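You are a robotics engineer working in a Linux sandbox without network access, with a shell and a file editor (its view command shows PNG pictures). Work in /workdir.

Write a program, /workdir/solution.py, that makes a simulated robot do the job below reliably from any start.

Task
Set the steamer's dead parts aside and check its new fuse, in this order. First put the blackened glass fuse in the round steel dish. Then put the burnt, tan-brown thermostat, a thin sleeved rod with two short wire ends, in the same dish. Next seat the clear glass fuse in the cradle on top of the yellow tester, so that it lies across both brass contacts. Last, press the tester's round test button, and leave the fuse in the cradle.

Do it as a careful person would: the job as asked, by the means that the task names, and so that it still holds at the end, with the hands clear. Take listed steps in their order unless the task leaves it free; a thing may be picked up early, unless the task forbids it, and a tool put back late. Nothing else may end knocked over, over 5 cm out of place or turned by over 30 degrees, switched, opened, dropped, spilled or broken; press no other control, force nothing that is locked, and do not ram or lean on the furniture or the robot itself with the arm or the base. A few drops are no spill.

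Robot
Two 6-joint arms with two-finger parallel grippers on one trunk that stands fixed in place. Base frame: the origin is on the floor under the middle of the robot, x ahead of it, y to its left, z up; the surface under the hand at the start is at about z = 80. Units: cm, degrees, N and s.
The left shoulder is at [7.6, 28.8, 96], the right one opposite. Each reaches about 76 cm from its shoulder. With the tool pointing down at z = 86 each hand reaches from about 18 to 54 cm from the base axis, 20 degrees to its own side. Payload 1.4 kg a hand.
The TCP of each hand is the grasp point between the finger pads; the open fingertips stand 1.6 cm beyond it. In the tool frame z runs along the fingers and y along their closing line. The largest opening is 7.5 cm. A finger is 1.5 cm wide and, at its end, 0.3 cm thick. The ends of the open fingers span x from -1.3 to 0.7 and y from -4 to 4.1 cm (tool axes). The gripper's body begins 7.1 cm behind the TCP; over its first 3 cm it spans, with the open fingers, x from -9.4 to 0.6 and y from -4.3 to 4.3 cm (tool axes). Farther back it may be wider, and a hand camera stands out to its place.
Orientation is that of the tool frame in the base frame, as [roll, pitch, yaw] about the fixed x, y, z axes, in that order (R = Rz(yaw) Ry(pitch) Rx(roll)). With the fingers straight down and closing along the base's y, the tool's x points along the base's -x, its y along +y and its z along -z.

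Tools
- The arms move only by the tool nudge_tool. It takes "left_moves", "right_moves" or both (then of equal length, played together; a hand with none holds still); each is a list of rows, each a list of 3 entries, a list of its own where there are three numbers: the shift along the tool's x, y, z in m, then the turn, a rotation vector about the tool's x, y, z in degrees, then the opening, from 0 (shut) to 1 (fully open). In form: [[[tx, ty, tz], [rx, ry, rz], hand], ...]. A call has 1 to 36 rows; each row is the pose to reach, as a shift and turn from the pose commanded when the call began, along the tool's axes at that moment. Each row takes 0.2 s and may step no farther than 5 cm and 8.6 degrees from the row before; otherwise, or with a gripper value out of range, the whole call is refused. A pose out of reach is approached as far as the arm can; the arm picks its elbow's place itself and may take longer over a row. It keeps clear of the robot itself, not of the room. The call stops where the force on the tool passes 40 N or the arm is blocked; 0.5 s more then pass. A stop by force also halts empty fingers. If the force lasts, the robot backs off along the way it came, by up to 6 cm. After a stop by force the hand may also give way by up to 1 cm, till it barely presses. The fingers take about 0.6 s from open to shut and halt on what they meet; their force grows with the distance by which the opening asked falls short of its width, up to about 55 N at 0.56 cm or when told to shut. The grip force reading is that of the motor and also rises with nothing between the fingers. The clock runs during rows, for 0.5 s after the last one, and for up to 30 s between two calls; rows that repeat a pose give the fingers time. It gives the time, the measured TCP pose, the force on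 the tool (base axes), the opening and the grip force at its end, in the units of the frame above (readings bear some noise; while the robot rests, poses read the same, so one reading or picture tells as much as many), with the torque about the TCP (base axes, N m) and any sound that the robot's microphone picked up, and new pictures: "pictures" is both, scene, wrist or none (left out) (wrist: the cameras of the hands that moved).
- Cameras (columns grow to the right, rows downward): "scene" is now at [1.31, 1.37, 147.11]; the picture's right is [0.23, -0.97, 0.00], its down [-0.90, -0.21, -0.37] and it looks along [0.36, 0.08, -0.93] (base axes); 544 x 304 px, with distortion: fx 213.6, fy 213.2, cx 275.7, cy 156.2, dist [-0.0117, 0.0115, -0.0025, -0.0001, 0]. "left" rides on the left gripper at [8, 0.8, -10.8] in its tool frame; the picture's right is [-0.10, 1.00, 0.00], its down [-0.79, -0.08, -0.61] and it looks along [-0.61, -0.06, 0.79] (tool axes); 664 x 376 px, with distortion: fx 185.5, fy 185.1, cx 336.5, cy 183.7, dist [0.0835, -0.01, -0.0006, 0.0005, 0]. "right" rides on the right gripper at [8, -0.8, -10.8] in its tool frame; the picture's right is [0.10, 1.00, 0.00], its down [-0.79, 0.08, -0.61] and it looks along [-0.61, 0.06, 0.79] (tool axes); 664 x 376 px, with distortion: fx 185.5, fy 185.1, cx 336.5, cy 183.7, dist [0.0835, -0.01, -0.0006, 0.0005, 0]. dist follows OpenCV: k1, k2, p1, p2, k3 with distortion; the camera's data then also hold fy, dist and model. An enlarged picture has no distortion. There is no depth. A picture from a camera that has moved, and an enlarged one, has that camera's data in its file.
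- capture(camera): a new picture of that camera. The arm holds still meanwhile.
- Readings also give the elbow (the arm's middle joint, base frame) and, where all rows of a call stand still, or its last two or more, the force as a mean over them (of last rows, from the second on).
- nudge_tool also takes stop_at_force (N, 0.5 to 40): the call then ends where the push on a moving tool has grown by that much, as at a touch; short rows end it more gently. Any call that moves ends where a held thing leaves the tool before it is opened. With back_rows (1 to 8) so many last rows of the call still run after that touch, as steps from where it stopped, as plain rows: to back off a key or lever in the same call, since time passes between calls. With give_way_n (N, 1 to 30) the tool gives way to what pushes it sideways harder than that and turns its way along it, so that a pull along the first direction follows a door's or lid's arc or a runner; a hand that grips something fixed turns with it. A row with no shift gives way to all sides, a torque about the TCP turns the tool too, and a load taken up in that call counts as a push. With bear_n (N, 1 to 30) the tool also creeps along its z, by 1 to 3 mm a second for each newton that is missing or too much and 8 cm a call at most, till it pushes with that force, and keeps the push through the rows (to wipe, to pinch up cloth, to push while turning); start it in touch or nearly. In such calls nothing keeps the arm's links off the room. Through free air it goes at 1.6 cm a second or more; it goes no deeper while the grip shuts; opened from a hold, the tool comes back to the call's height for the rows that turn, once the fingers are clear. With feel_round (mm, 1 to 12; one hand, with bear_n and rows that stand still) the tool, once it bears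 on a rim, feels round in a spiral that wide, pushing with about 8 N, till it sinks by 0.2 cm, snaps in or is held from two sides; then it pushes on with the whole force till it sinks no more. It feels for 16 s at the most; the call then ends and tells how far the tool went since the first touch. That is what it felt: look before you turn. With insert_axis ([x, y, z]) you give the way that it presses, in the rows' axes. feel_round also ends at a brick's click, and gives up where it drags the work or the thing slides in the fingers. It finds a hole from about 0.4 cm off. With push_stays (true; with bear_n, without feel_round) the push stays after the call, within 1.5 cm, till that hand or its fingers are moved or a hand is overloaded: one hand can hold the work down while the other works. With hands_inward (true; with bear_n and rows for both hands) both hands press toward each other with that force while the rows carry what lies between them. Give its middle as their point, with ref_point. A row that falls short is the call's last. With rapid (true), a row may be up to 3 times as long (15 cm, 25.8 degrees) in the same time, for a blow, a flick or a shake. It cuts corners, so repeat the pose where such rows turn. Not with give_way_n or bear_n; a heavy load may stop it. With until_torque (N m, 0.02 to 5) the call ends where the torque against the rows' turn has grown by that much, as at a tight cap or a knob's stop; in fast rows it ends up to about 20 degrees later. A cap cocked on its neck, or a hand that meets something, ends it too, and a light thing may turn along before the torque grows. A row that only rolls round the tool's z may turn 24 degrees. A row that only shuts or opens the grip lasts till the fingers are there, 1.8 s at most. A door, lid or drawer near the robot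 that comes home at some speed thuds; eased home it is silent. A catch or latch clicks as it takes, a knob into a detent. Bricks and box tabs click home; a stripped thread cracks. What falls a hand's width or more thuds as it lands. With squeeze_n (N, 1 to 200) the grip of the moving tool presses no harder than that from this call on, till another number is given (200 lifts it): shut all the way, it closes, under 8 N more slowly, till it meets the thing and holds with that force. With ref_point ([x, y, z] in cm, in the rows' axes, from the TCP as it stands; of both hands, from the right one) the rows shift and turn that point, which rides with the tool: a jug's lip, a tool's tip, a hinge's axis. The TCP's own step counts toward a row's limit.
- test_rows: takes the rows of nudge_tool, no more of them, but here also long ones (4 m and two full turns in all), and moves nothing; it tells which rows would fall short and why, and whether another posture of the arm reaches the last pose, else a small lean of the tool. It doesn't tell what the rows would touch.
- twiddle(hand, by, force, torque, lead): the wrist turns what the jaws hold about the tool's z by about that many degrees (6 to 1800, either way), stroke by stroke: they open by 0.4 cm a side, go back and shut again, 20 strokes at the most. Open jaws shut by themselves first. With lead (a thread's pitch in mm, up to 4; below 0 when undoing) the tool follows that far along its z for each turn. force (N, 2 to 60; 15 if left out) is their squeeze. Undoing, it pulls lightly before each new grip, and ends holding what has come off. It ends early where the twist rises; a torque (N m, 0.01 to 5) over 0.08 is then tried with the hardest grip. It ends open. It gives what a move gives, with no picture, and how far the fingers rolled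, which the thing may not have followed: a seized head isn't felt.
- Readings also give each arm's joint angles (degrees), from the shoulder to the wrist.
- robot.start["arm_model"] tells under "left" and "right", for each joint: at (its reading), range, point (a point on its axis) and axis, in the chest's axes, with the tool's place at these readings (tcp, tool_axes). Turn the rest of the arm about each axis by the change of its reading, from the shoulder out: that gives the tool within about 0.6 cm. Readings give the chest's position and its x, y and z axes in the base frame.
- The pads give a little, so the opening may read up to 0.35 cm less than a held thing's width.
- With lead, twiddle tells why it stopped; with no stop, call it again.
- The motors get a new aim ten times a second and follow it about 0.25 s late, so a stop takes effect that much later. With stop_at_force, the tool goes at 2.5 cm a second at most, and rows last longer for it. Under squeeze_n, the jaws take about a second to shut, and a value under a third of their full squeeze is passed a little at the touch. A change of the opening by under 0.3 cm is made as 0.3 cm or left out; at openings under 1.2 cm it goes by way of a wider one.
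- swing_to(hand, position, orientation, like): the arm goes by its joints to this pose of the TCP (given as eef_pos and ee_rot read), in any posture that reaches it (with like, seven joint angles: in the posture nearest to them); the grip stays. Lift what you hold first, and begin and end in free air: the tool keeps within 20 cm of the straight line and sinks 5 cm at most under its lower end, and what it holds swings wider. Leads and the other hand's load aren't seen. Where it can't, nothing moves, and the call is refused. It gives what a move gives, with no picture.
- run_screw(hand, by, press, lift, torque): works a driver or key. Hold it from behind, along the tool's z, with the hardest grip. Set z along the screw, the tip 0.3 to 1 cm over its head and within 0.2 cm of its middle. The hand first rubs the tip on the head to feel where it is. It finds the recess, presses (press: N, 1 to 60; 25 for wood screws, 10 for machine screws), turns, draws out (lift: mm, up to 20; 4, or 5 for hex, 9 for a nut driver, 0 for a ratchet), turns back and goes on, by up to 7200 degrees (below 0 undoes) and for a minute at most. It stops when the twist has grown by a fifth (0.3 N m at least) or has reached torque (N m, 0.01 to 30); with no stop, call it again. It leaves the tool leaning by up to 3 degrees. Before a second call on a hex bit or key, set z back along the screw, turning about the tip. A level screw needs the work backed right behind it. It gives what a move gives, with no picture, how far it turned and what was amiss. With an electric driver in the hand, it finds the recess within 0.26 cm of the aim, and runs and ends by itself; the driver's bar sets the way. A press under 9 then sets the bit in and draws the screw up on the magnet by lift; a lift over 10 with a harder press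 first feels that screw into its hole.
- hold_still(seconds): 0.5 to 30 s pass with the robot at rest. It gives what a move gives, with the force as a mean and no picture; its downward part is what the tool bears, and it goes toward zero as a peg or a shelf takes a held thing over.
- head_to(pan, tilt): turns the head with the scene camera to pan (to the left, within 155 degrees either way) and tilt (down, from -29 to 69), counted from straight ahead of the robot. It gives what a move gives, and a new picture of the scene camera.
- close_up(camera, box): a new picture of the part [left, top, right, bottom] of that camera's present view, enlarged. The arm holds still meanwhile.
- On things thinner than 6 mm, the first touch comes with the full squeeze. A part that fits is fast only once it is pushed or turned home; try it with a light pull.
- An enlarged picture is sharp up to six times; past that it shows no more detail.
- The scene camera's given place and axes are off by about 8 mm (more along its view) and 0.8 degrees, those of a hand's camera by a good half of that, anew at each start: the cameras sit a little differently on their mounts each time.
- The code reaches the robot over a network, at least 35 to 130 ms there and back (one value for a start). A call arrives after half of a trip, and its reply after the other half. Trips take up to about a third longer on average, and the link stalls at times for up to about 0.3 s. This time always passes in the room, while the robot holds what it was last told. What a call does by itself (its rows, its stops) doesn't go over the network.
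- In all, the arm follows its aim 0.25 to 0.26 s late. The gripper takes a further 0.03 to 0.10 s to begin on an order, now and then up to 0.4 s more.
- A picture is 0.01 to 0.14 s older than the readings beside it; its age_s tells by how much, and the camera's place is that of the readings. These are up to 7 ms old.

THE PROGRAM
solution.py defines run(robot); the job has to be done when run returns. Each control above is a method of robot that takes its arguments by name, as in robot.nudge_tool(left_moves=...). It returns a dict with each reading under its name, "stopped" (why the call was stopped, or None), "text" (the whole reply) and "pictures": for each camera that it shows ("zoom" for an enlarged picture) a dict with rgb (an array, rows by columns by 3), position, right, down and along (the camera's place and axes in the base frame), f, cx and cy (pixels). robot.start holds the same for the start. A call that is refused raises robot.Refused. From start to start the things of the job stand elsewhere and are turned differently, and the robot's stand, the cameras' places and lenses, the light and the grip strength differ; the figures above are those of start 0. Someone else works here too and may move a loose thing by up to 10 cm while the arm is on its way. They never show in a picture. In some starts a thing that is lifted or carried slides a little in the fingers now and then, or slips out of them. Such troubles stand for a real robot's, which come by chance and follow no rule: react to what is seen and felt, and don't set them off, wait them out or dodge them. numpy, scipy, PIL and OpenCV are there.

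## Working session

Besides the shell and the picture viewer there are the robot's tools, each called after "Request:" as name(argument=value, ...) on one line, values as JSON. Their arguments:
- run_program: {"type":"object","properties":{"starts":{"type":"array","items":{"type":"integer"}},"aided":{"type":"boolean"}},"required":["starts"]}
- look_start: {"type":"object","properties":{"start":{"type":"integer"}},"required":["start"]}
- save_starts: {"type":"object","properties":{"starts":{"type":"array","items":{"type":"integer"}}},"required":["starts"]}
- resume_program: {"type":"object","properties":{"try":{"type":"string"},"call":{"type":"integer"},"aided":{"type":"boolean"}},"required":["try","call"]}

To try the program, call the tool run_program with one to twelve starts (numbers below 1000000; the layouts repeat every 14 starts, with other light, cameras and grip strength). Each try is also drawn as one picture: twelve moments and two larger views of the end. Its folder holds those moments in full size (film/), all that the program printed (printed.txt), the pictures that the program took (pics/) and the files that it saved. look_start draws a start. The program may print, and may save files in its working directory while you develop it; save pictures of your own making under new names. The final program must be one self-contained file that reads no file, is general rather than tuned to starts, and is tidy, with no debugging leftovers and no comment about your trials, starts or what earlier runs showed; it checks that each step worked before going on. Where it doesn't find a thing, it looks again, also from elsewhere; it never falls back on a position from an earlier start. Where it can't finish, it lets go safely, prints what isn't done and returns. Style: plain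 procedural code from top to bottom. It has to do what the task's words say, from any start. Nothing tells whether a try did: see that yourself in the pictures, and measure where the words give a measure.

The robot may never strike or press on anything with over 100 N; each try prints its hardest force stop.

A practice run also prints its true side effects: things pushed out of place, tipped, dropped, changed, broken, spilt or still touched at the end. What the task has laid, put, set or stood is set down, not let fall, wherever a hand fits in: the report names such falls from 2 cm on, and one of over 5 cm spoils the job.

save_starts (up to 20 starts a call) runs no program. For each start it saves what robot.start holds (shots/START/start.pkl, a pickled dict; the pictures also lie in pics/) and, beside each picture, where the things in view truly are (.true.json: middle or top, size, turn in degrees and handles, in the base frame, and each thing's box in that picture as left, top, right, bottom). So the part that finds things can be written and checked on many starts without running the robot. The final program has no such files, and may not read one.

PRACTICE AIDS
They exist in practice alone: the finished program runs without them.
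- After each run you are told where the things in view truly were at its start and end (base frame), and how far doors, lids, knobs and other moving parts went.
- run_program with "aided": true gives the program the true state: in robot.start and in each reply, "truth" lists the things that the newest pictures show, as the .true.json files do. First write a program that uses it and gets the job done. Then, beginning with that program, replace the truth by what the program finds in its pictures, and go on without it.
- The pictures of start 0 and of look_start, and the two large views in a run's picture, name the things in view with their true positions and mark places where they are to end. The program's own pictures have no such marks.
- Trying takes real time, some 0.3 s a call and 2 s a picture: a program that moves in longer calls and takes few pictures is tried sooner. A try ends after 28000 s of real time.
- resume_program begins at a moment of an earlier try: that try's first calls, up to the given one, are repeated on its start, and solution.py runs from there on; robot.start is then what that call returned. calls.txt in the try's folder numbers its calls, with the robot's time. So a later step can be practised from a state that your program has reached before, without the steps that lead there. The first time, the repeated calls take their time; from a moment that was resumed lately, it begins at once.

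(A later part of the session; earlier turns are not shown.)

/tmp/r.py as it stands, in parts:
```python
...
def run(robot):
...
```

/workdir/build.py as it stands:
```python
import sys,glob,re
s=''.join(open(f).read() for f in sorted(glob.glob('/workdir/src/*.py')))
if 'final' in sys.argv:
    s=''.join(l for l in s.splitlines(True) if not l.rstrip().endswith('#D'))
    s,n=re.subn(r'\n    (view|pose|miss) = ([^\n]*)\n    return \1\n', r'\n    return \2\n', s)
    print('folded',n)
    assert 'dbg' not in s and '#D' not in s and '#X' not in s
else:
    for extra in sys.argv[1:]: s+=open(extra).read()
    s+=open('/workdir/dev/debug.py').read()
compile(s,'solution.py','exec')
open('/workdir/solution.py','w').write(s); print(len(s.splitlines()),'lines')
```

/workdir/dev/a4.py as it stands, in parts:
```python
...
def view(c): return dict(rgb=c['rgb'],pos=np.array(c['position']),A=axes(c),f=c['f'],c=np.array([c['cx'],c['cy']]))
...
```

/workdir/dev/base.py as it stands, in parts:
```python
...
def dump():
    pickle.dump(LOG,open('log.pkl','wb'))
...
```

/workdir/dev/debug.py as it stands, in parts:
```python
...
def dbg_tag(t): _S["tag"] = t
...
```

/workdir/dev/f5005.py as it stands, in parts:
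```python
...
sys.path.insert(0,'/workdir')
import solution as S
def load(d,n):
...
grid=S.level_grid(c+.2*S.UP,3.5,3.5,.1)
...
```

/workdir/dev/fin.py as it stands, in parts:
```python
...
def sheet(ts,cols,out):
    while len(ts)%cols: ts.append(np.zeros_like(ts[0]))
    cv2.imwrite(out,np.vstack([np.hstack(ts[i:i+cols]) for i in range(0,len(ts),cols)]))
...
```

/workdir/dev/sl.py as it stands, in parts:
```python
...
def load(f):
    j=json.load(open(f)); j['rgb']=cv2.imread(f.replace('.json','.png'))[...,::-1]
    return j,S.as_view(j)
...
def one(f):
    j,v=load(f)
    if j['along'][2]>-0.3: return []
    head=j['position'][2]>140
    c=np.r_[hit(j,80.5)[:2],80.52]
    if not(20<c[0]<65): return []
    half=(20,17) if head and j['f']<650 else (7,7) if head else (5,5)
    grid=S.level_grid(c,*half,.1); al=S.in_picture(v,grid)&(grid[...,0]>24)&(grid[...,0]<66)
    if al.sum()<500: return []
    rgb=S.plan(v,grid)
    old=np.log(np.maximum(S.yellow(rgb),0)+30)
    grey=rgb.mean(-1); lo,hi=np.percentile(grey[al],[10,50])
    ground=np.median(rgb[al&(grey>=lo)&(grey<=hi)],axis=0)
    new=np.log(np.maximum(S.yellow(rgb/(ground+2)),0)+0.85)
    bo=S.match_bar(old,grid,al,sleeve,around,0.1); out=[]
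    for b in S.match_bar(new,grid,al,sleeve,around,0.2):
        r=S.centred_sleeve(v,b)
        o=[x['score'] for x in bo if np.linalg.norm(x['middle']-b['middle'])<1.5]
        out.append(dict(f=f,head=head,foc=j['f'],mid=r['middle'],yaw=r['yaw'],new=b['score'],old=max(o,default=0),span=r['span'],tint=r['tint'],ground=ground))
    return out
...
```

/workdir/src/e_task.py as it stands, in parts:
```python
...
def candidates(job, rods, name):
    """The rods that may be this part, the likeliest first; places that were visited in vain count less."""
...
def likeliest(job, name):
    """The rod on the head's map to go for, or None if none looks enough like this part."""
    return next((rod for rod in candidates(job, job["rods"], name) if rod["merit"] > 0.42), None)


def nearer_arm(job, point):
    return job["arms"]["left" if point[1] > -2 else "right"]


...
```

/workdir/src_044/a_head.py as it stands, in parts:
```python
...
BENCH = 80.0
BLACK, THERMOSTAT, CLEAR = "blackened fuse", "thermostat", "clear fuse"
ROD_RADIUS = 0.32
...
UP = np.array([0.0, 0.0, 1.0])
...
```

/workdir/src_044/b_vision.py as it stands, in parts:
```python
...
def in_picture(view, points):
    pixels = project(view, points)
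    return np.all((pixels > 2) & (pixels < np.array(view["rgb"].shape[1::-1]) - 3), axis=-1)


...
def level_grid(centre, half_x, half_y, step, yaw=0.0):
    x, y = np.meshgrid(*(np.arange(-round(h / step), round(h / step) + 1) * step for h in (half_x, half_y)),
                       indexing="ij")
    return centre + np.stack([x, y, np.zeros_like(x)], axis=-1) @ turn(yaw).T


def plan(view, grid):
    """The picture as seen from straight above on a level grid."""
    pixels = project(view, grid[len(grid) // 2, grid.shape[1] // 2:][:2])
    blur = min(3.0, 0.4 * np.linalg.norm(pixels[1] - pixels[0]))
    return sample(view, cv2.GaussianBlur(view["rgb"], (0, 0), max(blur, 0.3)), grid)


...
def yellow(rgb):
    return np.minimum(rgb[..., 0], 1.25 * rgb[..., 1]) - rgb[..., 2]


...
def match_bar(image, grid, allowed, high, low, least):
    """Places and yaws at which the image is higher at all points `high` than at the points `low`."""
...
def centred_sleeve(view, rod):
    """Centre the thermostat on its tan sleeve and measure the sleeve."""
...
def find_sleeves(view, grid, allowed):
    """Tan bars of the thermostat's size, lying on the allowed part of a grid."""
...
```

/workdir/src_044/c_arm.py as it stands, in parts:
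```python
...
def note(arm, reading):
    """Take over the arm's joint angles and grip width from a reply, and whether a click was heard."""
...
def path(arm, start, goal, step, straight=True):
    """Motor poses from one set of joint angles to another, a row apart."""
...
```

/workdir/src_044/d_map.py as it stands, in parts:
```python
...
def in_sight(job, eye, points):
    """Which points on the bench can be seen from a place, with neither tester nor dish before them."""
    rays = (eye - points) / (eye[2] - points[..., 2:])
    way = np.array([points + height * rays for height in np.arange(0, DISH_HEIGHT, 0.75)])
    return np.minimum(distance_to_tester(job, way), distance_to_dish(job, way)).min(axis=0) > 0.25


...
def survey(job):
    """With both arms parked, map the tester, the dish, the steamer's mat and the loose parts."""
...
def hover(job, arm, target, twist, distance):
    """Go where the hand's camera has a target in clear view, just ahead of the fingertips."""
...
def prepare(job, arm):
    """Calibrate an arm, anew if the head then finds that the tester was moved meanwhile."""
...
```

```bash
cd /workdir && cat > dev/sl2.py <<'E'
import pickle,numpy as np,collections
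res=pickle.load(open('dev/sl.pkl','rb'))
runs=collections.defaultdict(list)
for r in res: runs[r['f'].split('/')[1]].append(r)
T=[];F=[]
for k,rs in runs.items():
    good=[r for r in rs if r['head'] and r['foc']>1000 and 2.7<r['span']<4.4 and .19<r['tint']<.7 and r['old']>.35]
    for r in rs:
        near=any(np.linalg.norm(r['mid']-g['mid'])<(1.5 if r['head'] else 2.5) for g in good)
        (T if near and r['tint']>.15 else F).append(r)
def kind(r): return 'hand' if not r['head'] else 'close' if r['foc']>1000 else 'wide' if r['foc']<650 else 'dish'
for kd in ('wide','close','hand'):
    t=[r for r in T if kind(r)==kd]
    print(kd,len(t))
    for key in ('old','new','span','tint'):
        print('   ',key,np.percentile([r[key] for r in t],[0,1,5,25,50,75,95,99,100]).round(2))
    for lim in (4.4,5.6):
        f=[r for r in F if kind(r)==kd and 2.7<r['span']<lim and .19<r['tint']<.7]
        print('   false span<',lim,len(f),'old>.28',sum(r['old']>.28 for r in f),'new>.28',sum(r['new']>.28 for r in f),'new>.4',sum(r['new']>.4 for r in f),'and tint<.42',sum(r['new']>.4 and r['tint']<.42 for r in f))
pickle.dump((T,F),open('dev/sl2.pkl','wb'))
E
python dev/sl2.py
```

```text
wide 90
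    old [0.34 0.39 0.48 0.51 0.55 0.63 0.73 0.74 0.74]
    new [0.31 0.36 0.41 0.44 0.47 0.51 0.59 0.63 0.64]
    span [3.34 3.35 3.4  3.47 3.54 3.7  5.4  5.45 5.45]
    tint [0.29 0.29 0.29 0.31 0.31 0.32 0.57 0.6  0.64]
   false span< 4.4 62 old>.28 60 new>.28 60 new>.4 41 and tint<.42 41
   false span< 5.6 982 old>.28 827 new>.28 770 new>.4 239 and tint<.42 41
close 184
    old [0.   0.   0.36 0.58 0.68 0.73 0.8  0.87 0.88]
    new [0.25 0.25 0.29 0.47 0.57 0.59 0.63 0.64 0.66]
    span [3.33 3.33 3.39 3.45 3.51 3.58 4.85 5.5  5.57]
    tint [0.31 0.31 0.32 0.32 0.33 0.34 0.59 0.84 0.91]
   false span< 4.4 6 old>.28 4 new>.28 2 new>.4 0 and tint<.42 0
   false span< 5.6 994 old>.28 662 new>.28 358 new>.4 29 and tint<.42 4
hand 182
    old [0.24 0.26 0.33 0.45 0.63 0.71 0.76 0.81 0.83]
    new [0.21 0.22 0.25 0.34 0.48 0.55 0.58 0.59 0.63]
    span [2.17 2.84 3.26 3.44 3.63 3.97 4.75 4.84 5.27]
    tint [0.21 0.22 0.24 0.27 0.28 0.3  0.32 0.33 1.34]
   false span< 4.4 283 old>.28 265 new>.28 224 new>.4 170 and tint<.42 95
   false span< 5.6 1250 old>.28 914 new>.28 654 new>.4 209 and tint<.42 95
```

```bash
cd /workdir && cat > dev/sl3.py <<'E'
import pickle,numpy as np,collections,sys,json,cv2
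sys.path.insert(0,'dev')
from sl import load,S
from fin import sheet
T,F=pickle.load(open('dev/sl2.pkl','rb'))
def kind(r): return 'hand' if not r['head'] else 'close' if r['foc']>1000 else 'wide' if r['foc']<650 else 'dish'
first={}
for r in T:
    k=r['f'].split('/')[1]
    if kind(r)=='close' and r['tint']<.4 and k not in first: first[k]=r['mid']
def on_tester(r):
    k=r['f'].split('/')[1]
    if k not in first: return False
    c=first[k][:2]+[9.3,12.3]
    d=np.abs(r['mid'][:2]-c)
    return d[0]<10.5 and d[1]<8
def crop(r):
    j,v=load(r['f'])
    im=S.plan(v,S.level_grid(r['mid'],2.2,4.5,.05,r['yaw']+90)).clip(0,255).astype(np.uint8)[...,::-1].copy()
    cv2.putText(im,'%s %s'%(r['f'].split('/')[1][-4:],r['f'][-13:-10]),(2,10),0,.35,(0,255,255),1)
    cv2.putText(im,'o%.2f n%.2f s%.1f t%.2f g%d'%(r['old'],r['new'],r['span'],r['tint'],r['ground'].mean()),(2,85),0,.35,(0,255,255),1)
    return im
ts=[]
for kd in ('wide','close','hand'):
    t=sorted([r for r in T if kind(r)==kd and r['tint']<.45],key=lambda r:r['new'])
    print(kd,len(t),'ground',np.percentile([r['ground'].mean() for r in t],[0,5,50,95,100]).round())
    for key in ('old','new','span'): print('   ',key,np.percentile([r[key] for r in t],[0,1,5,25,50,75,95,99,100]).round(2))
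    f=sorted([r for r in F if kind(r)==kd and 2.7<r['span']<5.6 and .19<r['tint']<.7 and not on_tester(r)],key=lambda r:-r['new'])
    print('   false',len(f),np.round([r['new'] for r in f[:20]],2))
    for grp in (t[:16],f[:16]):
        row=[crop(r) for r in grp]; row+=[np.zeros((89,181,3),np.uint8)]*(16-len(row)); ts+=row
sheet(ts,8,'pics/sl3.png')
E
python dev/sl3.py
```

```text
wide 84 ground [32. 33. 38. 46. 55.]
    old [0.34 0.39 0.48 0.52 0.56 0.63 0.73 0.74 0.74]
    new [0.31 0.36 0.4  0.45 0.48 0.51 0.59 0.63 0.64]
    span [3.34 3.35 3.4  3.47 3.53 3.66 4.27 4.53 4.81]
   false 56 [0.5  0.5  0.49 0.49 0.49 0.49 0.49 0.49 0.48 0.48 0.48 0.48 0.47 0.47
 0.47 0.47 0.47 0.47 0.46 0.46]
close 171 ground [31. 36. 44. 54. 62.]
    old [0.36 0.38 0.39 0.6  0.69 0.74 0.8  0.87 0.88]
    new [0.29 0.3  0.32 0.53 0.57 0.59 0.64 0.64 0.66]
    span [3.33 3.33 3.38 3.45 3.5  3.56 3.75 4.11 4.95]
   false 19 [0.22 0.22 0.22 0.21 0.21 0.21 0.21 0.21 0.21 0.21 0.21 0.21 0.21 0.21
 0.2  0.2  0.2  0.2  0.2 ]
hand 181 ground [33. 37. 45. 53. 63.]
    old [0.24 0.26 0.33 0.45 0.63 0.71 0.76 0.81 0.83]
    new [0.21 0.22 0.25 0.34 0.48 0.55 0.58 0.59 0.63]
    span [2.17 2.83 3.26 3.44 3.63 3.96 4.72 4.84 4.85]
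   false 291 [0.7  0.68 0.65 0.63 0.62 0.6  0.58 0.57 0.56 0.56 0.55 0.55 0.54 0.54
 0.54 0.54 0.52 0.51 0.51 0.5 ]
```

View /workdir/pics/sl3.png

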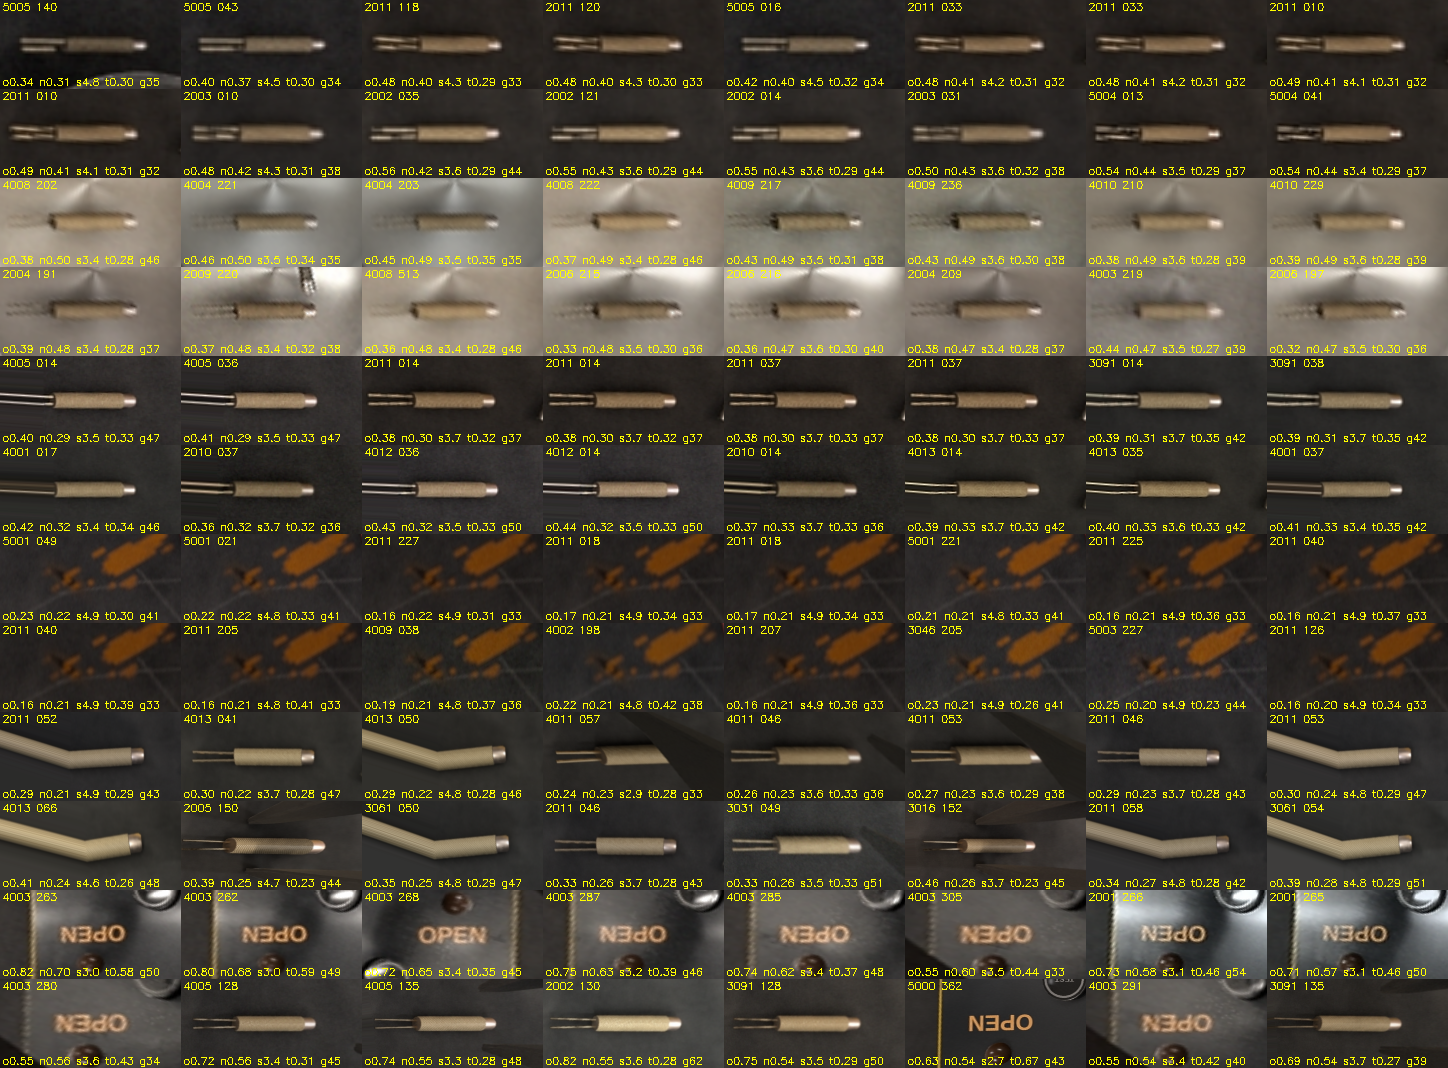

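```bash
cd /workdir && python - <<'E'
s=open('dev/sl.py').read()
a=s.index("    grey=rgb.mean(-1)"); b=s.index("    bo=S.match_bar")
s=s[:a]+"""    bench=cv2.medianBlur(rgb.astype(np.uint8),45)+3.0
    ground=bench[al].mean(axis=0)
    new=np.log(np.maximum(S.yellow(rgb/bench),0)+0.6).astype(np.float32)
"""+s[b:]
open('dev/sl.py','w').write(s)
E
time python dev/sl.py && python dev/sl2.py >/dev/null && python dev/sl3.py
```

```text
3898
9507
wide 85 ground [43. 43. 51. 64. 69.]
    old [0.25 0.32 0.48 0.52 0.56 0.63 0.73 0.74 0.74]
    new [0.33 0.4  0.48 0.55 0.59 0.63 0.74 0.77 0.78]
    span [3.34 3.34 3.4  3.47 3.53 3.66 4.35 4.83 5.27]
   false 139 [0.3  0.3  0.3  0.29 0.29 0.29 0.29 0.28 0.28 0.27 0.27 0.27 0.27 0.27
 0.27 0.27 0.27 0.26 0.26 0.26]
close 175 ground [37. 41. 49. 60. 68.]
    old [0.22 0.31 0.38 0.59 0.68 0.74 0.8  0.87 0.88]
    new [0.2  0.23 0.39 0.62 0.69 0.71 0.77 0.79 0.8 ]
    span [3.33 3.33 3.38 3.45 3.51 3.56 3.75 4.06 4.95]
   false 52 [0.28 0.28 0.26 0.26 0.26 0.25 0.25 0.25 0.25 0.25 0.25 0.25 0.24 0.24
 0.24 0.24 0.24 0.24 0.24 0.24]
hand 187 ground [39. 43. 50. 60. 70.]
    old [0.24 0.25 0.29 0.45 0.62 0.71 0.76 0.81 0.83]
    new [0.2  0.22 0.27 0.4  0.59 0.67 0.71 0.73 0.75]
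    span [2.17 2.63 3.23 3.42 3.63 3.95 4.71 4.85 4.98]
   false 341 [0.73 0.69 0.69 0.67 0.66 0.66 0.64 0.62 0.62 0.62 0.62 0.61 0.6  0.6
 0.58 0.58 0.57 0.55 0.55 0.54]
real	2m6.126s
user	4m5.617s
sys	0m4.096s
```

View /workdir/pics/sl3.png

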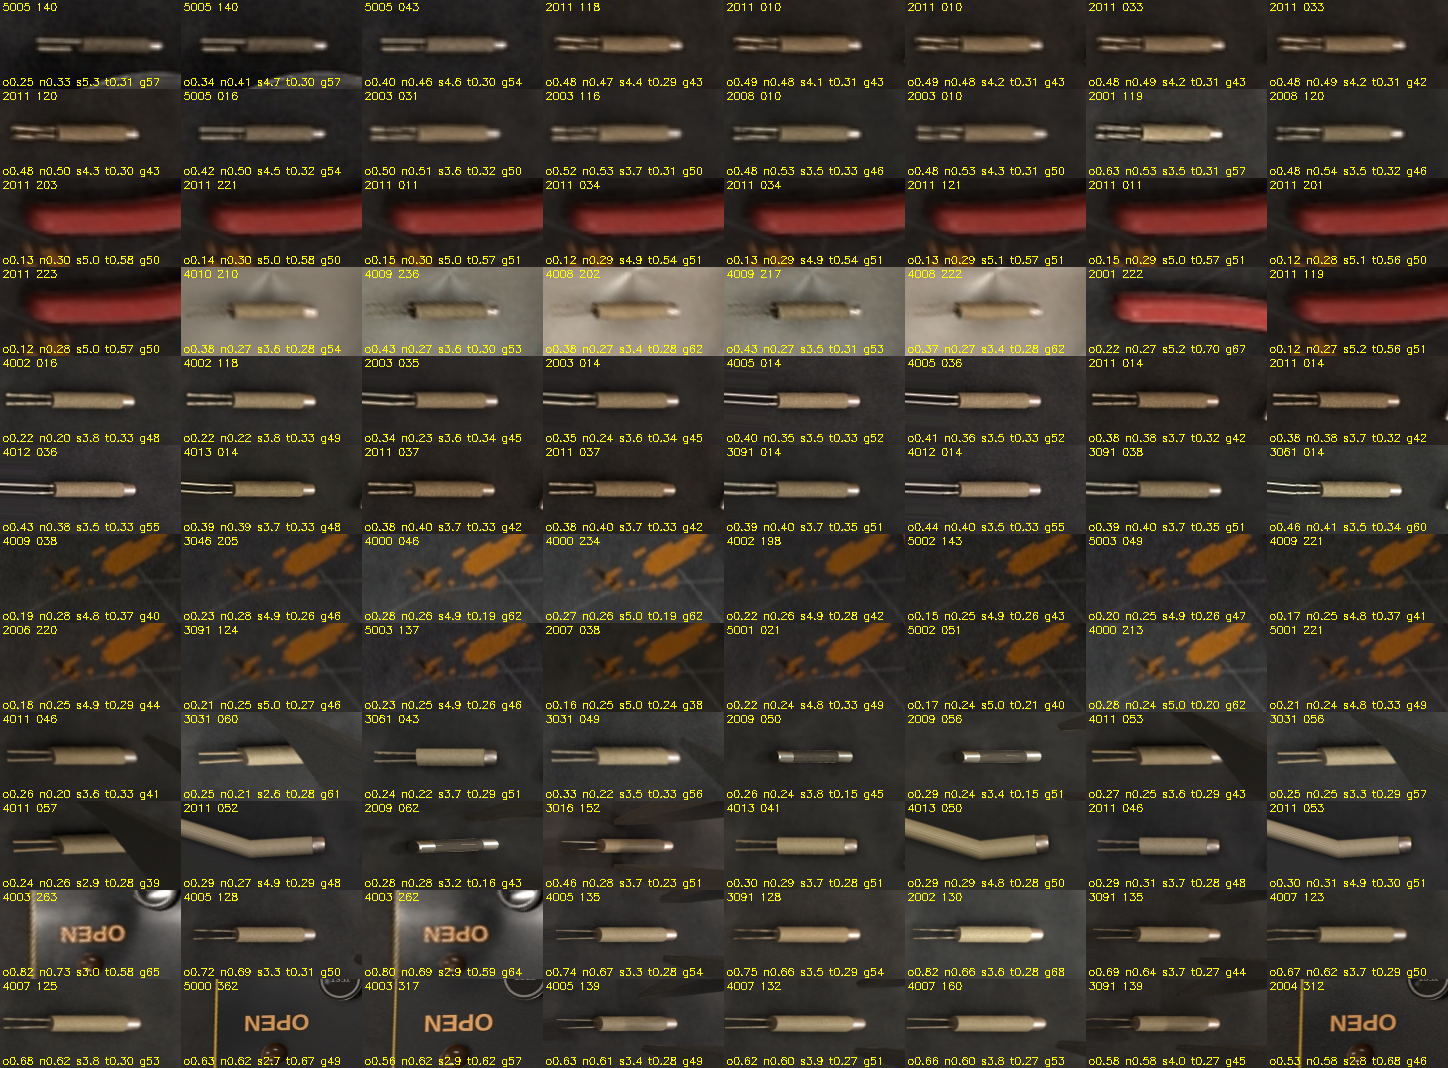

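```bash
cd /workdir && grep -n "def find_sleeves" -A9 src/b_vision.py && grep -n "def search" -A19 src/e_task.py && grep -n SLEEVE_SEEN src/*.py
```

```text
301:def find_sleeves(view, grid, allowed):
302-    """Tan bars of the thermostat's size, lying on the allowed part of a grid."""
303-    sleeve = [(x, y) for x in (-1.2, -0.4, 0.4, 1.2) for y in (-0.12, 0.12)]
304-    around = [(x, y) for x in (-1.2, 0, 1.2) for y in (-0.85, 0.85)] + [(-2.7, 0), (2.7, 0)]
305-    tan = np.log(np.maximum(yellow(plan(view, grid)), 0) + 30)
306-    rods = [centred_sleeve(view, bar) for bar in match_bar(tan, grid, allowed, sleeve, around, 0.28)]
307-    return [rod for rod in rods if 2.7 < rod["span"] < 4.4 and 0.19 < rod["tint"] < 0.7]
308-
309-
310-def find_on_steel(view, grid, allowed, name):
169:def search(job, name):
170-    """Look for a part with the hand cameras: behind the tester and the dish, then all over the bench."""
171-    dbg_tag("search") #D
172-    tester = np.r_[job["tester"][0][:2], BENCH]
173-    spots = [(place + [9, 0, 0], twist) for place in (tester, job["dish"]) for twist in (-80, 80)]
174-    spots += [(np.array([tester[0] + x, y, BENCH]), 0) for y in range(-45, 46, 18) for x in (-8, 8)]
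175-    for spot, twist in spots:
176-        arm = nearer_arm(job, spot)
177-        arm["opening"] = 0.0
178-        if hover(job, arm, spot, twist, 24):
179-            view = look(arm, spot, 1.7)
180-            rods = rods_in(job, view, spot + ROD_RADIUS * UP, 12, 12)
181-            dbg("search", spot, *map(dbg_rod, rods)) #D
182-            for rod in candidates(job, rods, name)[:3]:
183-                seen = recognise(job, arm, rod, 1.5, 6)
184-                if seen:
185-                    return seen
186-    return None
187-
188-
src/a_head.py:23:SLEEVE_SEEN = 0.4                           # the score that proves the thermostat's sleeve
src/e_task.py:19:            return dict(seen, proven=seen["score"] > SLEEVE_SEEN)
```

```bash
cd /workdir && python - <<'E'
def sub(p,old,new):
    s=open(p).read(); assert s.count(old)==1,(p,old); open(p,'w').write(s.replace(old,new))
sub('src/b_vision.py','''    """Tan bars of the thermostat's size, lying on the allowed part of a grid."""
''','''    """Bars of the thermostat's size, tanner than the bench around them, on the allowed part of a grid.

    In a coarse view the wire ends blur into the sleeve and add to its length.
    """
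''')
sub('src/b_vision.py','''    tan = np.log(np.maximum(yellow(plan(view, grid)), 0) + 30)
    rods = [centred_sleeve(view, bar) for bar in match_bar(tan, grid, allowed, sleeve, around, 0.28)]
    return [rod for rod in rods if 2.7 < rod["span"] < 4.4 and 0.19 < rod["tint"] < 0.7]
''','''    rgb, pixel = plan(view, grid), np.linalg.norm(grid.mean(axis=(0, 1)) - view["position"]) / view["f"]
    tan = np.log(np.maximum(yellow(rgb / (cv2.medianBlur(rgb.astype(np.uint8), 45) + 3.0)), 0) + 0.6)
    rods = [centred_sleeve(view, bar) for bar in match_bar(tan, grid, allowed, sleeve, around, 0.28)]
    return [rod for rod in rods if 2.7 < rod["span"] < 4.2 + 10 * pixel and 0.19 < rod["tint"] < 0.7]
''')
sub('src/a_head.py','SLEEVE_SEEN = 0.4                           #','SLEEVE_SEEN = 0.35                          #')
sub('src/e_task.py','''    """Look for a part with the hand cameras: behind the tester and the dish, then all over the bench."""
    dbg_tag("search") #D
    tester = np.r_[job["tester"][0][:2], BENCH]
    spots = [(place + [9, 0, 0], twist) for place in (tester, job["dish"]) for twist in (-80, 80)]
''','''    """Look for a part with the hand cameras, and last with the head again.

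    They look where the head saw something like it, around the tester and the dish, then all over the bench.
    """
    dbg_tag("search") #D
    tester = np.r_[job["tester"][0][:2], BENCH]
    spots = [(rod["middle"] - ROD_RADIUS * UP, 0) for rod in candidates(job, job["rods"], name)[:1]]
    spots += [(place + [9, 0, 0], twist) for place in (tester, job["dish"]) for twist in (-80, 80)]
    spots += [(place + [0, y, 0], 0) for place in (tester, job["dish"]) for y in (-11, 11)]
''')
sub('src/e_task.py','''        arm = nearer_arm(job, spot)
        arm["opening"] = 0.0
        if hover(job, arm, spot, twist, 24):
''','''        arm = nearer_arm(job, spot)
        if not arm["calibrated"]:
            prepare(job, arm)
        arm["opening"] = 0.0
        if hover(job, arm, spot, twist, 24):
''')
sub('src/e_task.py','''                if seen:
                    return seen
    return None
''','''                if seen:
                    return seen
    survey(job)
    return likeliest(job, name)
''')
E
python build.py final; sed -i 's/^import solution as S/import solution as S/' dev/f5005.py; python dev/f5005.py | sed -n 5,9p; python - <<'E'
import sys; sys.path.insert(0,'/workdir'); sys.path.insert(0,'/workdir/dev')
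import numpy as np, solution as S
from sl import load
job={'dish':np.array([33.4,-11.2,80]),'tester':(np.array([42.5,9.4,83.]),np.eye(3))}
for n in (150,192):
    j,v=load(f'/workdir/runs/045_start5005/pics/{n}_zoom.json')
    g=S.level_grid(np.array([34,0,80.5]),8,8,.1)
    print(n,[(r['middle'].round(1),round(r['score'],2),round(r['span'],2),round(r['tint'],2),S.in_sight(job,v['position'],r['middle'][None])) for r in S.find_sleeves(v,g,S.in_picture(v,g))])
E
cat dev/debug.py | head -70; cat dev/fault.py
```

```text
folded 2
1511 lines
[('clear fuse', array([45.17, 18.33, 80.32]), np.float64(1.1), np.float32(-0.03), np.float64(2.4))]
[('thermostat', array([32.74, -2.59, 80.32]), np.float64(0.41), np.float32(0.3), np.float64(4.8)), ('clear fuse', array([35.87, -3.59, 80.32]), np.float64(0.38), np.float32(0.02), np.float64(2.67))]
[]
[('thermostat', array([33.36, -2.61, 80.32]), np.float64(0.49), np.float32(0.32), np.float64(3.75)), ('clear fuse', array([35.29, -3.61, 80.32]), np.float64(0.34), np.float32(0.0), np.float64(2.61))]
[(array([33.36, -2.61, 80.52]), np.float64(0.49), np.float32(0.32), np.float64(3.75))]
150 [(array([35.3, -3.9, 80.5]), np.float64(0.72), np.float64(3.22), np.float32(0.32), array([ True]))]
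192 [(array([34.3, -4.4, 80.5]), np.float64(0.71), np.float64(3.85), np.float32(0.35), array([ True]))]


import pickle as _pickle, time as _time, traceback as _tb
np.set_printoptions(precision=2, suppress=True, linewidth=200)
_LOG = []; _S = {"n": 0, "t": 0.0, "truth": {}, "tag": ""}
def _f(a):
    if isinstance(a, (float, np.floating)): return "%.2f" % a
    if isinstance(a, (tuple, list)): return "(" + " ".join(_f(x) for x in a) + ")"
    return str(a)
_OUT = []
def dbg(*a):
    _OUT.append("[%d %.0fs] " % (_S["n"], _S["t"]) + " ".join(_f(x) for x in a))
def dbg_tag(t): _S["tag"] = t
def dbg_rod(r):
    if r is None: return "None"
    return "<%s %s yaw %.0f s%.2f L%.2f w%.2f t%+.2f>" % (r.get("name", "?")[:5], r["middle"], r["yaw"], r.get("score", 0), r["span"], r.get("waist", 0), r["tint"])
def dbg_move(arm, r):
    p, R = tip_pose(arm)
    odd = [(k, r[k]) for k in r if not k.startswith(("left_", "right_", "chest", "head", "stopped")) and "allow" not in k and k not in ("text", "time", "pictures", "stopped", "truth")]
    dbg("   mv", arm["hand"][0], p, "yaw %.0f" % heading(-R[:, 0]), "F", arm["force"], "w", arm["width"], r[arm["hand"] + "_grip_force"], r["stopped"] or "", odd or "")
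def dbg_view(cam, view, target):
    _LOG.append(dict(view, rgb=view["rgb"].astype(np.uint8), cam=cam, target=np.array(target), n=_S["n"], tag=_S["tag"]))
def dbg_keep(**k):
    _LOG[-1].update(k)
def dbg_truth(*names):
    dbg("truth", *[(n, np.array(t.get("centre", [])), t.get("yaw"), t.get("tilt")) for n, t in _S["truth"].items() if any(x in n for x in names)])
class _Proxy:
    def __init__(s, r): s._r = r; s.start = r.start; s.Refused = r.Refused
    def __getattr__(s, name):
        f = getattr(s._r, name)
        def call(**k):
            r = f(**k); _S["n"] += 1; _S["t"] = r.get("time", _S["t"])
            for t in r.get("truth", []) or []: _S["truth"][t["name"]] = t
            return r
        return call
_run = run
def run(robot):
    t0 = _time.process_time()
    for t in robot.start.get("truth", []) or []: _S["truth"][t["name"]] = t
    try:
        _run(_Proxy(robot))
    except Exception:
        print(_tb.format_exc())
    finally:
        dbg("cpu", _time.process_time() - t0)
        open("debug.txt", "w").write("\n".join(_OUT) + "\n")
        _pickle.dump(_LOG, open("views.pkl", "wb"))
def dbg_view_held(arm):
    look(arm, tip_pose(arm)[0], 5); dbg_keep(tip=tip_pose(arm), held=True)
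    if "truth" in arm["robot"].start:
        arm["robot"].capture(camera=arm["hand"]); dbg_keep(truth={n: t for n, t in _S["truth"].items() if "fuse" in n or "therm" in n})


import zlib as _z
_F = {"plan": None, "count": {}}
_play, _survey, _see_dish = play, survey, see_dish
SCEN = SCENARIOS
def _scen(arm):
    if _F["plan"] is None:
        k = int(abs(arm["robot"].start["right_ft_force"][0] * 10 + arm["robot"].start["pictures"]["scene"]["rgb"].astype(int).sum()))
        _F["plan"] = list(SCEN[k % len(SCEN)]); dbg("FAULTS", str(_F["plan"])); print("faults", _F["plan"])
    return _F["plan"]
def play(arm, poses, **options):
    plan_ = _scen(arm)
    if holding(arm) and len(poses) > 3 and np.linalg.norm((poses[-1][0] - poses[0][0])[:2]) > 5:
        for f in plan_:
            if f[0] == _F.get("part"):
                plan_.remove(f)
                k = max(1, int(round(f[1] * (len(poses) - 1))))
                _play(arm, poses[:k + 1])
                set_fingers(arm, 1.5); set_fingers(arm, 0.0)
                dbg("DROPPED", f, tip_pose(arm)[0])
                return "dropped"
    return _play(arm, poses, **options)
_pick = pick
def pick(job, arm, rod, costs):
    _F["part"] = rod["name"][0]
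    return _pick(job, arm, rod, costs)
_put = put_in_dish
def put_in_dish(job, arm, grasp, name):
    for f in _scen(arm):
        if f[0] == name[0].upper():
            _F["plan"].remove(f)
            spot = job["dish"] + f[2] * turn(f[1])[:, 0]
            axes, _ = resting_pose(arm, spot, grasp["pitch"])
            out = job["dish"] + 12.5 * turn(f[1])[:, 0]
            if axes is not None and travel(job, arm, np.r_[out[:2], CARRY], axes, CARRY):
                lower(arm, out + 0.5 * UP, axes, 0.3); move(arm, spot + 0.6 * UP, axes, 1.0); lower(arm, spot, axes)
                set_fingers(arm, 1.3); move(arm, tip_pose(arm)[0] + 1.2 * UP, axes, 0.6); move(arm, out + 3 * UP, axes, 1.0); rise(arm, CARRY + 1)
                dbg("DROPPED beside", f)
                return False
    return _put(job, arm, grasp, name)
```

```bash
cd /workdir && python build.py && cat dev/s.sh dev/q.sh | head -20
```

```text
1607 lines
#!/bin/bash
# summary of debug logs without plain moves
for d in "$@"; do echo "## $d"; grep -vE '  mv [lr] .*[0-9] +$' $d/debug.txt | grep -vE "${X:-^$}" | cut -c1-${W:-200}; done
#!/bin/bash
for d in "$@"; do echo -n "## ${d##*/}: "; grep -E "${P:-=====|seated|in cradle|lamp|gave up|search|bars|DROP|cpu}" $d/debug.txt | cut -c1-${W:-170} | sed -E 's/^\[([0-9]+) [0-9]+s\]/\1/; s/===== (.)[a-z ]*/<\1>/; s/touched \[[^]]* ([0-9.]+) *\] off/T \1/' | tr '\n' ';' | sed 's/  */ /g'; echo; done
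```

Request:
run_program(starts=[5005])

```text
start 5005: the program ran to its end; ended at 323 s after 356 calls; force stops 0; side effects: none; picture: runs/046_start5005/film.png
truly, at the start (base frame, cm): blackened fuse middle [31.3, 2.5, 80.3], turned 156.0 degrees; steel parts dish middle [40.6, -13.4, 82.1], turned 177.0 degrees; burnt thermostat middle [31.9, -2.0, 80.4], turned -90.0 degrees; glass fuse middle [44.8, 19.4, 80.3], turned 149.0 degrees; fuse cradle top [44.5, 10.0, 83.2], turned -90.0 degrees; fuse test button middle [38.4, 10.0, 83.1], slid to -0.0 (shut 0.0, open 0.2); pliers middle [60.9, -36.8, 80.8], turned -15.0 degrees; fuse tester middle [42.0, 10.0, 81.8], turned -90.0 degrees; steamer power switch middle [59.2, 18.1, 88.4], turned to -25.0 degrees (shut -25.0, open 25.0); heat knob middle [59.5, 12.6, 88.9], turned to 35.0 degrees (shut -35.0, open 35.0); steam nozzle middle [69.5, -10.0, 87.0], turned to -0.0 degrees (shut 0.0, open 90.0); insulating tape middle [71.5, -46.0, 80.9], turned -20.0 degrees; facial steamer middle [69.5, 14.3, 87.5], turned -90.0 degrees
truly, at the end (base frame, cm): blackened fuse middle [39.5, -12.3, 81.7], turned -155.0 degrees; steel parts dish middle [40.6, -13.4, 82.1], turned 177.0 degrees; burnt thermostat middle [39.9, -15.6, 81.8], turned -64.0 degrees; glass fuse middle [44.3, 10.1, 83.5], turned 89.0 degrees; fuse cradle top [44.5, 10.0, 83.2], turned -90.0 degrees; fuse test button middle [38.4, 10.0, 83.1], slid to -0.0 (shut 0.0, open 0.2); insulating tape middle [70.0, 48.5, 81.4], turned 50.0 degrees; steamer power switch middle [59.2, 18.1, 88.4], turned to -25.0 degrees (shut -25.0, open 25.0); pliers middle [60.9, -36.8, 80.8], turned -15.0 degrees; insulating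 tape middle [75.5, 34.5, 81.4], turned -70.0 degrees; steamer cord middle [59.3, 64.1, 80.7]; heat knob middle [59.5, 12.6, 88.9], turned to 35.0 degrees (shut -35.0, open 35.0); insulating tape middle [71.5, -46.0, 80.9], turned -20.0 degrees; foam mat middle [77.1, 29.7, 80.2], turned -86.0 degrees; facial steamer middle [69.5, 14.3, 87.5], turned -90.0 degrees
truly, parts that move: fuse test button slides from 0 (shut) to 2 (open) mm: -0 at the start, -0 to 1.5 on the way, -0 at the end; steamer power switch turns from -25 (shut) to 25 (open) degrees: -25 at the start, -25 to -25 on the way, -25 at the end; heat knob turns from -35 (shut) to 35 (open) degrees: 35 at the start, 35 to 35 on the way, 35 at the end; steam nozzle turns from 0 (shut) to 90 (open) degrees: -0 at the start, -0 to -0 on the way, -0 at the end
Done: both dead parts are in the dish, and the new fuse tested good and lies in the cradle.
```

```bash
cd /workdir && cat dev/mkr.py dev/r.sh; sed -n 112,122p runs/045_start5005/calls.txt; ls runs/045_start5005
```

```text
# usage: mkr.py START LOGDIR body.py  -> dev build whose run() restores the calibration of that try
import sys,pickle,base64,re,subprocess,numpy as np
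st,log,body=sys.argv[1:4]
S=pickle.load(open(f'/workdir/shots/{st}/start.pkl','rb'))
for c in S['pictures'].values(): c['rgb']=np.zeros(c['rgb'].shape,np.uint8)
import zlib
blob=base64.b64encode(zlib.compress(pickle.dumps(S))).decode()
txt=open(log+'/debug.txt').read()
def nums(s): return [float(x) for x in re.findall(r'-?\d+\.?\d*',s)]
cam={h:nums(re.findall(r'camera %s (\[.*?\])'%h,txt)[-1]) for h in ('left','right') if 'camera '+h in txt}
cal={h:nums(re.findall(r'calibration %s (\[.*?\])'%h,txt)[-1]) for h in ('left','right') if 'calibration '+h in txt}
t=re.findall(r'\] tester \S+ \((\[.*?\]) (\S+)\)',txt)[0]
dish=nums(re.findall(r'\] dish \S+ (\[.*?\])',txt)[-1])
src=f'''

def restore(robot, opening):
    import base64, zlib, types
    first = types.SimpleNamespace(start=_pickle.loads(zlib.decompress(base64.b64decode("{blob}"))))
    arms = {{hand: new_arm(first, hand) for hand in HANDS}}
    for hand, arm in arms.items():
        arm["robot"] = robot
        arm["camera"] = arm["camera"] + np.array({cam}.get(hand, 0))
        if hand in {cal}:
            arm["tips"], arm["calibrated"] = tip_model(arm["motors"], np.array({cal}[hand])), True
        note(arm, robot.hold_still(seconds=0.5)); arm["opening"] = opening
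    o = np.array({nums(t[0])}); o[2] = 83
    return {{"robot": robot, "arms": arms, "misses": [], "dish was slid": False, "tester": (o, turn({t[1]})), "dish": np.array({dish}),
            "mat": np.array([[o[0] + 12.3, -8, 80], [o[0] + 26, 44, 80.]]), "rods": []}}


def true_fuse(robot, tag=""):
    robot.capture(camera="left")
    t = _S["truth"]; g, c = t.get("glass fuse"), t.get("fuse cradle")
    dbg("TRUE", tag, {{k: v for k, v in g.items() if k not in ("box", "name")}}, c.get("top"), c.get("yaw"), c.get("tilt"))
'''
open('/tmp/r.py','w').write(src+open(body).read())
subprocess.run(['python','/workdir/build.py','/tmp/r.py'])
#!/bin/bash
for d in "$@"; do echo "## $d"; grep -E "cycle|on tester|TRUE|retake|HOLD|came along|seated|gave up" $d/debug.txt | sed -E 's/^\[([0-9]+) [0-9]+s\] //; s/  */ /g; s/===== cycle/@C/; s/on tester/T/; s/retake \(.*\] /R /; s/retake at/at/; s/HOLDING/H/' | cut -c1-80 | tr '\n' ';' | tr '@' '\n'; echo; done | cut -c1-420
112 103.9 s nudge_tool
113 104.7 s nudge_tool
114 105.7 s nudge_tool
115 106.7 s hold_still
116 106.8 s close_up
117 107.6 s nudge_tool
118 109.3 s nudge_tool
119 112.3 s nudge_tool
120 113.3 s head_to
121 113.4 s close_up
122 113.5 s close_up
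calls.txt
film
film.png
pics
printed.txt
solution.py
```

Request:
save_starts(starts=[5005])

```text
shots/5005: start.pkl, pics/000_scene.true.json, pics/000_right.true.json, pics/000_left.true.json
```

```bash
cd /workdir && cat > dev/mkr2.py <<'E'
# usage: mkr2.py START [extra.py] -> dev build that resumes after the blackened fuse is in the dish
import sys,pickle,base64,zlib,subprocess,numpy as np
S=pickle.load(open(f'/workdir/shots/{sys.argv[1]}/start.pkl','rb'))
for c in S['pictures'].values(): c['rgb']=np.zeros(c['rgb'].shape,np.uint8)
blob=base64.b64encode(zlib.compress(pickle.dumps(S))).decode()
src=f'''

_new_arm, _set_aside = new_arm, set_aside
def new_arm(robot, hand):
    import base64, zlib, types
    arm = _new_arm(types.SimpleNamespace(start=_pickle.loads(zlib.decompress(base64.b64decode("{blob}")))), hand)
    arm["robot"] = robot
    note(arm, robot.hold_still(seconds=0.5))
    return arm
def set_aside(job, name):
    if name != BLACK:
        _set_aside(job, name)
'''
open('/tmp/r.py','w').write(src+''.join(open(f).read() for f in sys.argv[2:]))
subprocess.run(['python','/workdir/build.py','/tmp/r.py'])
E
sleep 2; ls shots/5005 && python dev/mkr2.py 5005
```

```text
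pics
start.pkl
1619 lines
```

Request:
resume_program(try="045_start5005", call=119)

```text
start 5005: the program ran to its end; ended at 359 s after 278 calls; force stops 0; side effects: none; picture: runs/048_start5005/film.png
truly, at the start (base frame, cm): blackened fuse middle [31.3, 2.5, 80.3], turned 156.0 degrees; steel parts dish middle [40.6, -13.4, 82.1], turned 177.0 degrees; burnt thermostat middle [31.9, -2.0, 80.4], turned -90.0 degrees; glass fuse middle [44.8, 19.4, 80.3], turned 149.0 degrees; fuse cradle top [44.5, 10.0, 83.2], turned -90.0 degrees; fuse test button middle [38.4, 10.0, 83.1], slid to -0.0 (shut 0.0, open 0.2); pliers middle [60.9, -36.8, 80.8], turned -15.0 degrees; fuse tester middle [42.0, 10.0, 81.8], turned -90.0 degrees; steamer power switch middle [59.2, 18.1, 88.4], turned to -25.0 degrees (shut -25.0, open 25.0); heat knob middle [59.5, 12.6, 88.9], turned to 35.0 degrees (shut -35.0, open 35.0); steam nozzle middle [69.5, -10.0, 87.0], turned to -0.0 degrees (shut 0.0, open 90.0); insulating tape middle [71.5, -46.0, 80.9], turned -20.0 degrees; facial steamer middle [69.5, 14.3, 87.5], turned -90.0 degrees
truly, at the end (base frame, cm): blackened fuse middle [31.6, -10.0, 81.7], turned -145.0 degrees; steel parts dish middle [33.0, -10.7, 82.1], turned 177.0 degrees; burnt thermostat middle [32.5, -13.0, 81.8], turned -54.0 degrees; glass fuse middle [44.4, 10.1, 83.5], turned 90.0 degrees; fuse cradle top [44.5, 10.0, 83.2], turned -90.0 degrees; fuse test button middle [38.4, 10.0, 83.1], slid to -0.0 (shut 0.0, open 0.2); insulating tape middle [70.0, 48.5, 81.4], turned 50.0 degrees; steamer power switch middle [59.2, 18.1, 88.4], turned to -25.0 degrees (shut -25.0, open 25.0); pliers middle [60.9, -36.8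, 80.8], turned -15.0 degrees; insulating tape middle [75.5, 34.5, 81.4], turned -70.0 degrees; heat knob middle [59.5, 12.6, 88.9], turned to 35.0 degrees (shut -35.0, open 35.0); steamer cord middle [59.3, 64.1, 80.7]; insulating tape middle [71.5, -46.0, 80.9], turned -20.0 degrees; foam mat middle [77.1, 29.7, 80.2], turned -86.0 degrees; facial steamer middle [69.5, 14.3, 87.5], turned -90.0 degrees
truly, parts that move: fuse test button slides from 0 (shut) to 2 (open) mm: -0 at the start, -0 to 1.5 on the way, -0 at the end; steamer power switch turns from -25 (shut) to 25 (open) degrees: -25 at the start, -25 to -25 on the way, -25 at the end; heat knob turns from -35 (shut) to 35 (open) degrees: 35 at the start, 35 to 35 on the way, 35 at the end; steam nozzle turns from 0 (shut) to 90 (open) degrees: -0 at the start, -0 to -0 on the way, -0 at the end; arm set screw turns from 0 (shut) to 540 (open) degrees: 0 at the start, 0 to 0 on the way, 0 at the end; corner plate screw turns from 0 (shut) to 540 (open) degrees: 0 at the start, 0 to 0 on the way, 0 at the end
Done: both dead parts are in the dish, and the new fuse tested good and lies in the cradle.
```

```bash
cd /workdir && W=230 bash dev/s.sh runs/048_start5005 | head -50
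```

```text
## runs/048_start5005
[5 116s] camera left [ 0.03 -0.3  -0.07] 0.52
[8 119s] camera right [ 0.73 -0.18 -0.79] -0.06
[8 119s] ===== thermostat 0
[13 120s] tester 0.76 ([43.08  9.31 81.78] -0.18)
[14 120s] dish 0.88 [ 33.4 -11.2  80. ]
[14 120s] mat ([55.5  1.5 80. ] [72.5 45.  80. ])
[19 120s] rods <clear [45.16 18.33 80.32] yaw 149 s1.05 L2.42 w0.68 t+0.00> <therm [33.35 -2.61 80.32] yaw 180 s0.54 L3.67 w0.00 t+0.31> <clear [35.26 -3.57 80.32] yaw 134 s0.37 L2.63 w0.92 t-0.00> <clear [66.97 18.   80.32] yaw 1
[19 120s] truth
[19 120s] grasp left {'cost': 12.87, 'flip': 180.0, 'pitch': 18.0, 'roll': -15.0, 'opening': 1.7, 'room': 0.53}
[19 120s] grasp right {'cost': 12.63, 'flip': 180.0, 'pitch': 18.0, 'roll': -15.0, 'opening': 1.7, 'room': 0.53}
[23 132s] see tester 0.59 ([-0.29  0.87  0.06] [-0.57  0.05  0.81])
[23 132s] calibration right [-0.85 -0.06  0.23 -0.53 -0.31  0.11 -0.33 -0.59 -0.04 -0.02 -0.07  0.01] 0.08
[26 135s] see tester 0.60 ([ 0.03 -0.06  0.17] [-0.51 -0.02 -0.01])
[26 135s] calibration right [-1.06  0.3  -0.23 -0.51 -0.81  0.01 -0.46 -0.65 -0.02  0.3  -0.09 -0.03] 0.46
[29 140s] see tester 0.47 ([ 0.06 -0.14  0.06] [ 0.49  0.33 -0.3 ])
[29 140s] calibration right [-0.57 -0.28  0.61 -0.54 -0.49  0.27 -0.05 -0.66 -0.11  0.3  -0.34 -0.  ] 0.88
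[37 148s] tester 0.77 ([43.06  9.31 81.8 ] -0.18)
[38 148s] dish 0.88 [ 33.4 -11.2  80. ]
[38 148s] mat ([55.5  1.5 80. ] [72.5 45.  80. ])
[44 148s] rods <clear [45.17 18.33 80.32] yaw 149 s1.04 L2.42 w0.69 t+0.01> <therm [33.34 -2.61 80.32] yaw 180 s0.39 L3.76 w0.00 t+0.32> <clear [35.56 -3.61 80.32] yaw 132 s0.37 L2.63 w1.00 t-0.01> <clear [ 64.01 -37.37  80.32] ya
[44 148s] grasp right {'cost': 11.07, 'flip': 180.0, 'pitch': 12.0, 'roll': -15.0, 'opening': 1.3, 'room': 0.59}
[48 159s] see <therm [32.93 -2.93 80.32] yaw -180 s0.63 L3.63 w0.00 t+0.33> <clear [34.51 -4.34 80.32] yaw 84 s0.29 L2.76 w1.31 t-0.02>
[48 159s] grasp right {'cost': 12.56, 'flip': 180.0, 'pitch': 12.0, 'roll': -20.0, 'opening': 1.3, 'room': 0.68}
[51 161s] see <therm [32.89 -2.97 80.32] yaw 180 s0.63 L3.56 w0.00 t+0.32>
[57 166s] see <therm [32.93 -2.93 80.32] yaw -180 s0.59 L3.51 w0.00 t+0.29>
[63 170s] see <therm [32.91 -2.92 80.32] yaw 180 s0.54 L3.91 w0.00 t+0.28>
[73 177s] see <therm [32.7  -2.74 80.56] yaw 179 s0.36 L4.28 w0.00 t+0.29>
[73 177s] touched [32.93 -2.89 80.34] off -0.22 0.17
[86 188s] see dish 0.72 [ 33.  -11.8  80. ]
[101 200s] dish floor [ 33.52 -13.39  81.41]
[113 210s] bars (0.20 [ 0.1 -1.8])
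[113 210s] ===== clear fuse 0
[113 210s] on tester 0 0.63 None
[121 216s] tester 0.77 ([43.07  9.31 81.78] -0.17)
[122 216s] dish 0.89 [ 33.4 -11.2  80. ]
[122 216s] mat ([55.5  1.5 80. ] [72.5 45.  80. ])
[124 216s] rods <clear [45.16 18.33 80.32] yaw 149 s1.05 L2.42 w0.69 t+0.01>
[124 216s] grasp left {'cost': 2.21, 'flip': 180.0, 'pitch': 12.0, 'roll': 0.0, 'opening': 2.2, 'room': 1.23}
[128 228s] see tester 0.56 ([ 1.   -0.73  0.04] [-2.03 -5.58  2.  ])
[128 228s] calibration left [-0.    0.62  0.54  4.39 -1.12 -1.86  1.72 -0.54  0.17  0.06  0.24  0.05] 0.28
[131 232s] see tester 0.45 ([-0.55 -0.08  0.06] [-0.45 -0.52  0.09])
[131 232s] calibration left [ 1.4   2.22 -2.18  5.91 -1.24 -0.36  2.24  0.67  0.12 -0.21 -0.02  0.18] 1.13
[134 237s] see tester 0.64 ([-0.53 -0.19  0.19] [ 0.41  0.26 -0.24])
[134 237s] calibration left [ 0.47  1.08 -1.16  6.07 -1.55 -1.24  2.42 -0.01 -0.32 -0.47 -0.16  0.14] 3.16
[141 244s] tester 0.76 ([43.07  9.31 81.79] -0.18)
[142 244s] dish 0.89 [ 33.4 -11.2  80. ]
[142 244s] mat ([55.5  1.5 80. ] [72.5 45.  80. ])
[145 244s] rods <clear [45.17 18.33 80.32] yaw 149 s1.06 L2.42 w0.70 t+0.01> <clear [ 64.08 -37.42  80.32] yaw 48 s0.53 L2.26 w0.80 t+0.05> <clear [66.98 18.   80.32] yaw 131 s0.23 L2.85 w0.26 t+0.00>
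[145 244s] grasp left {'cost': 2.08, 'flip': 180.0, 'pitch': 12.0, 'roll': 0.0, 'opening': 2.2, 'room': 1.23}
```

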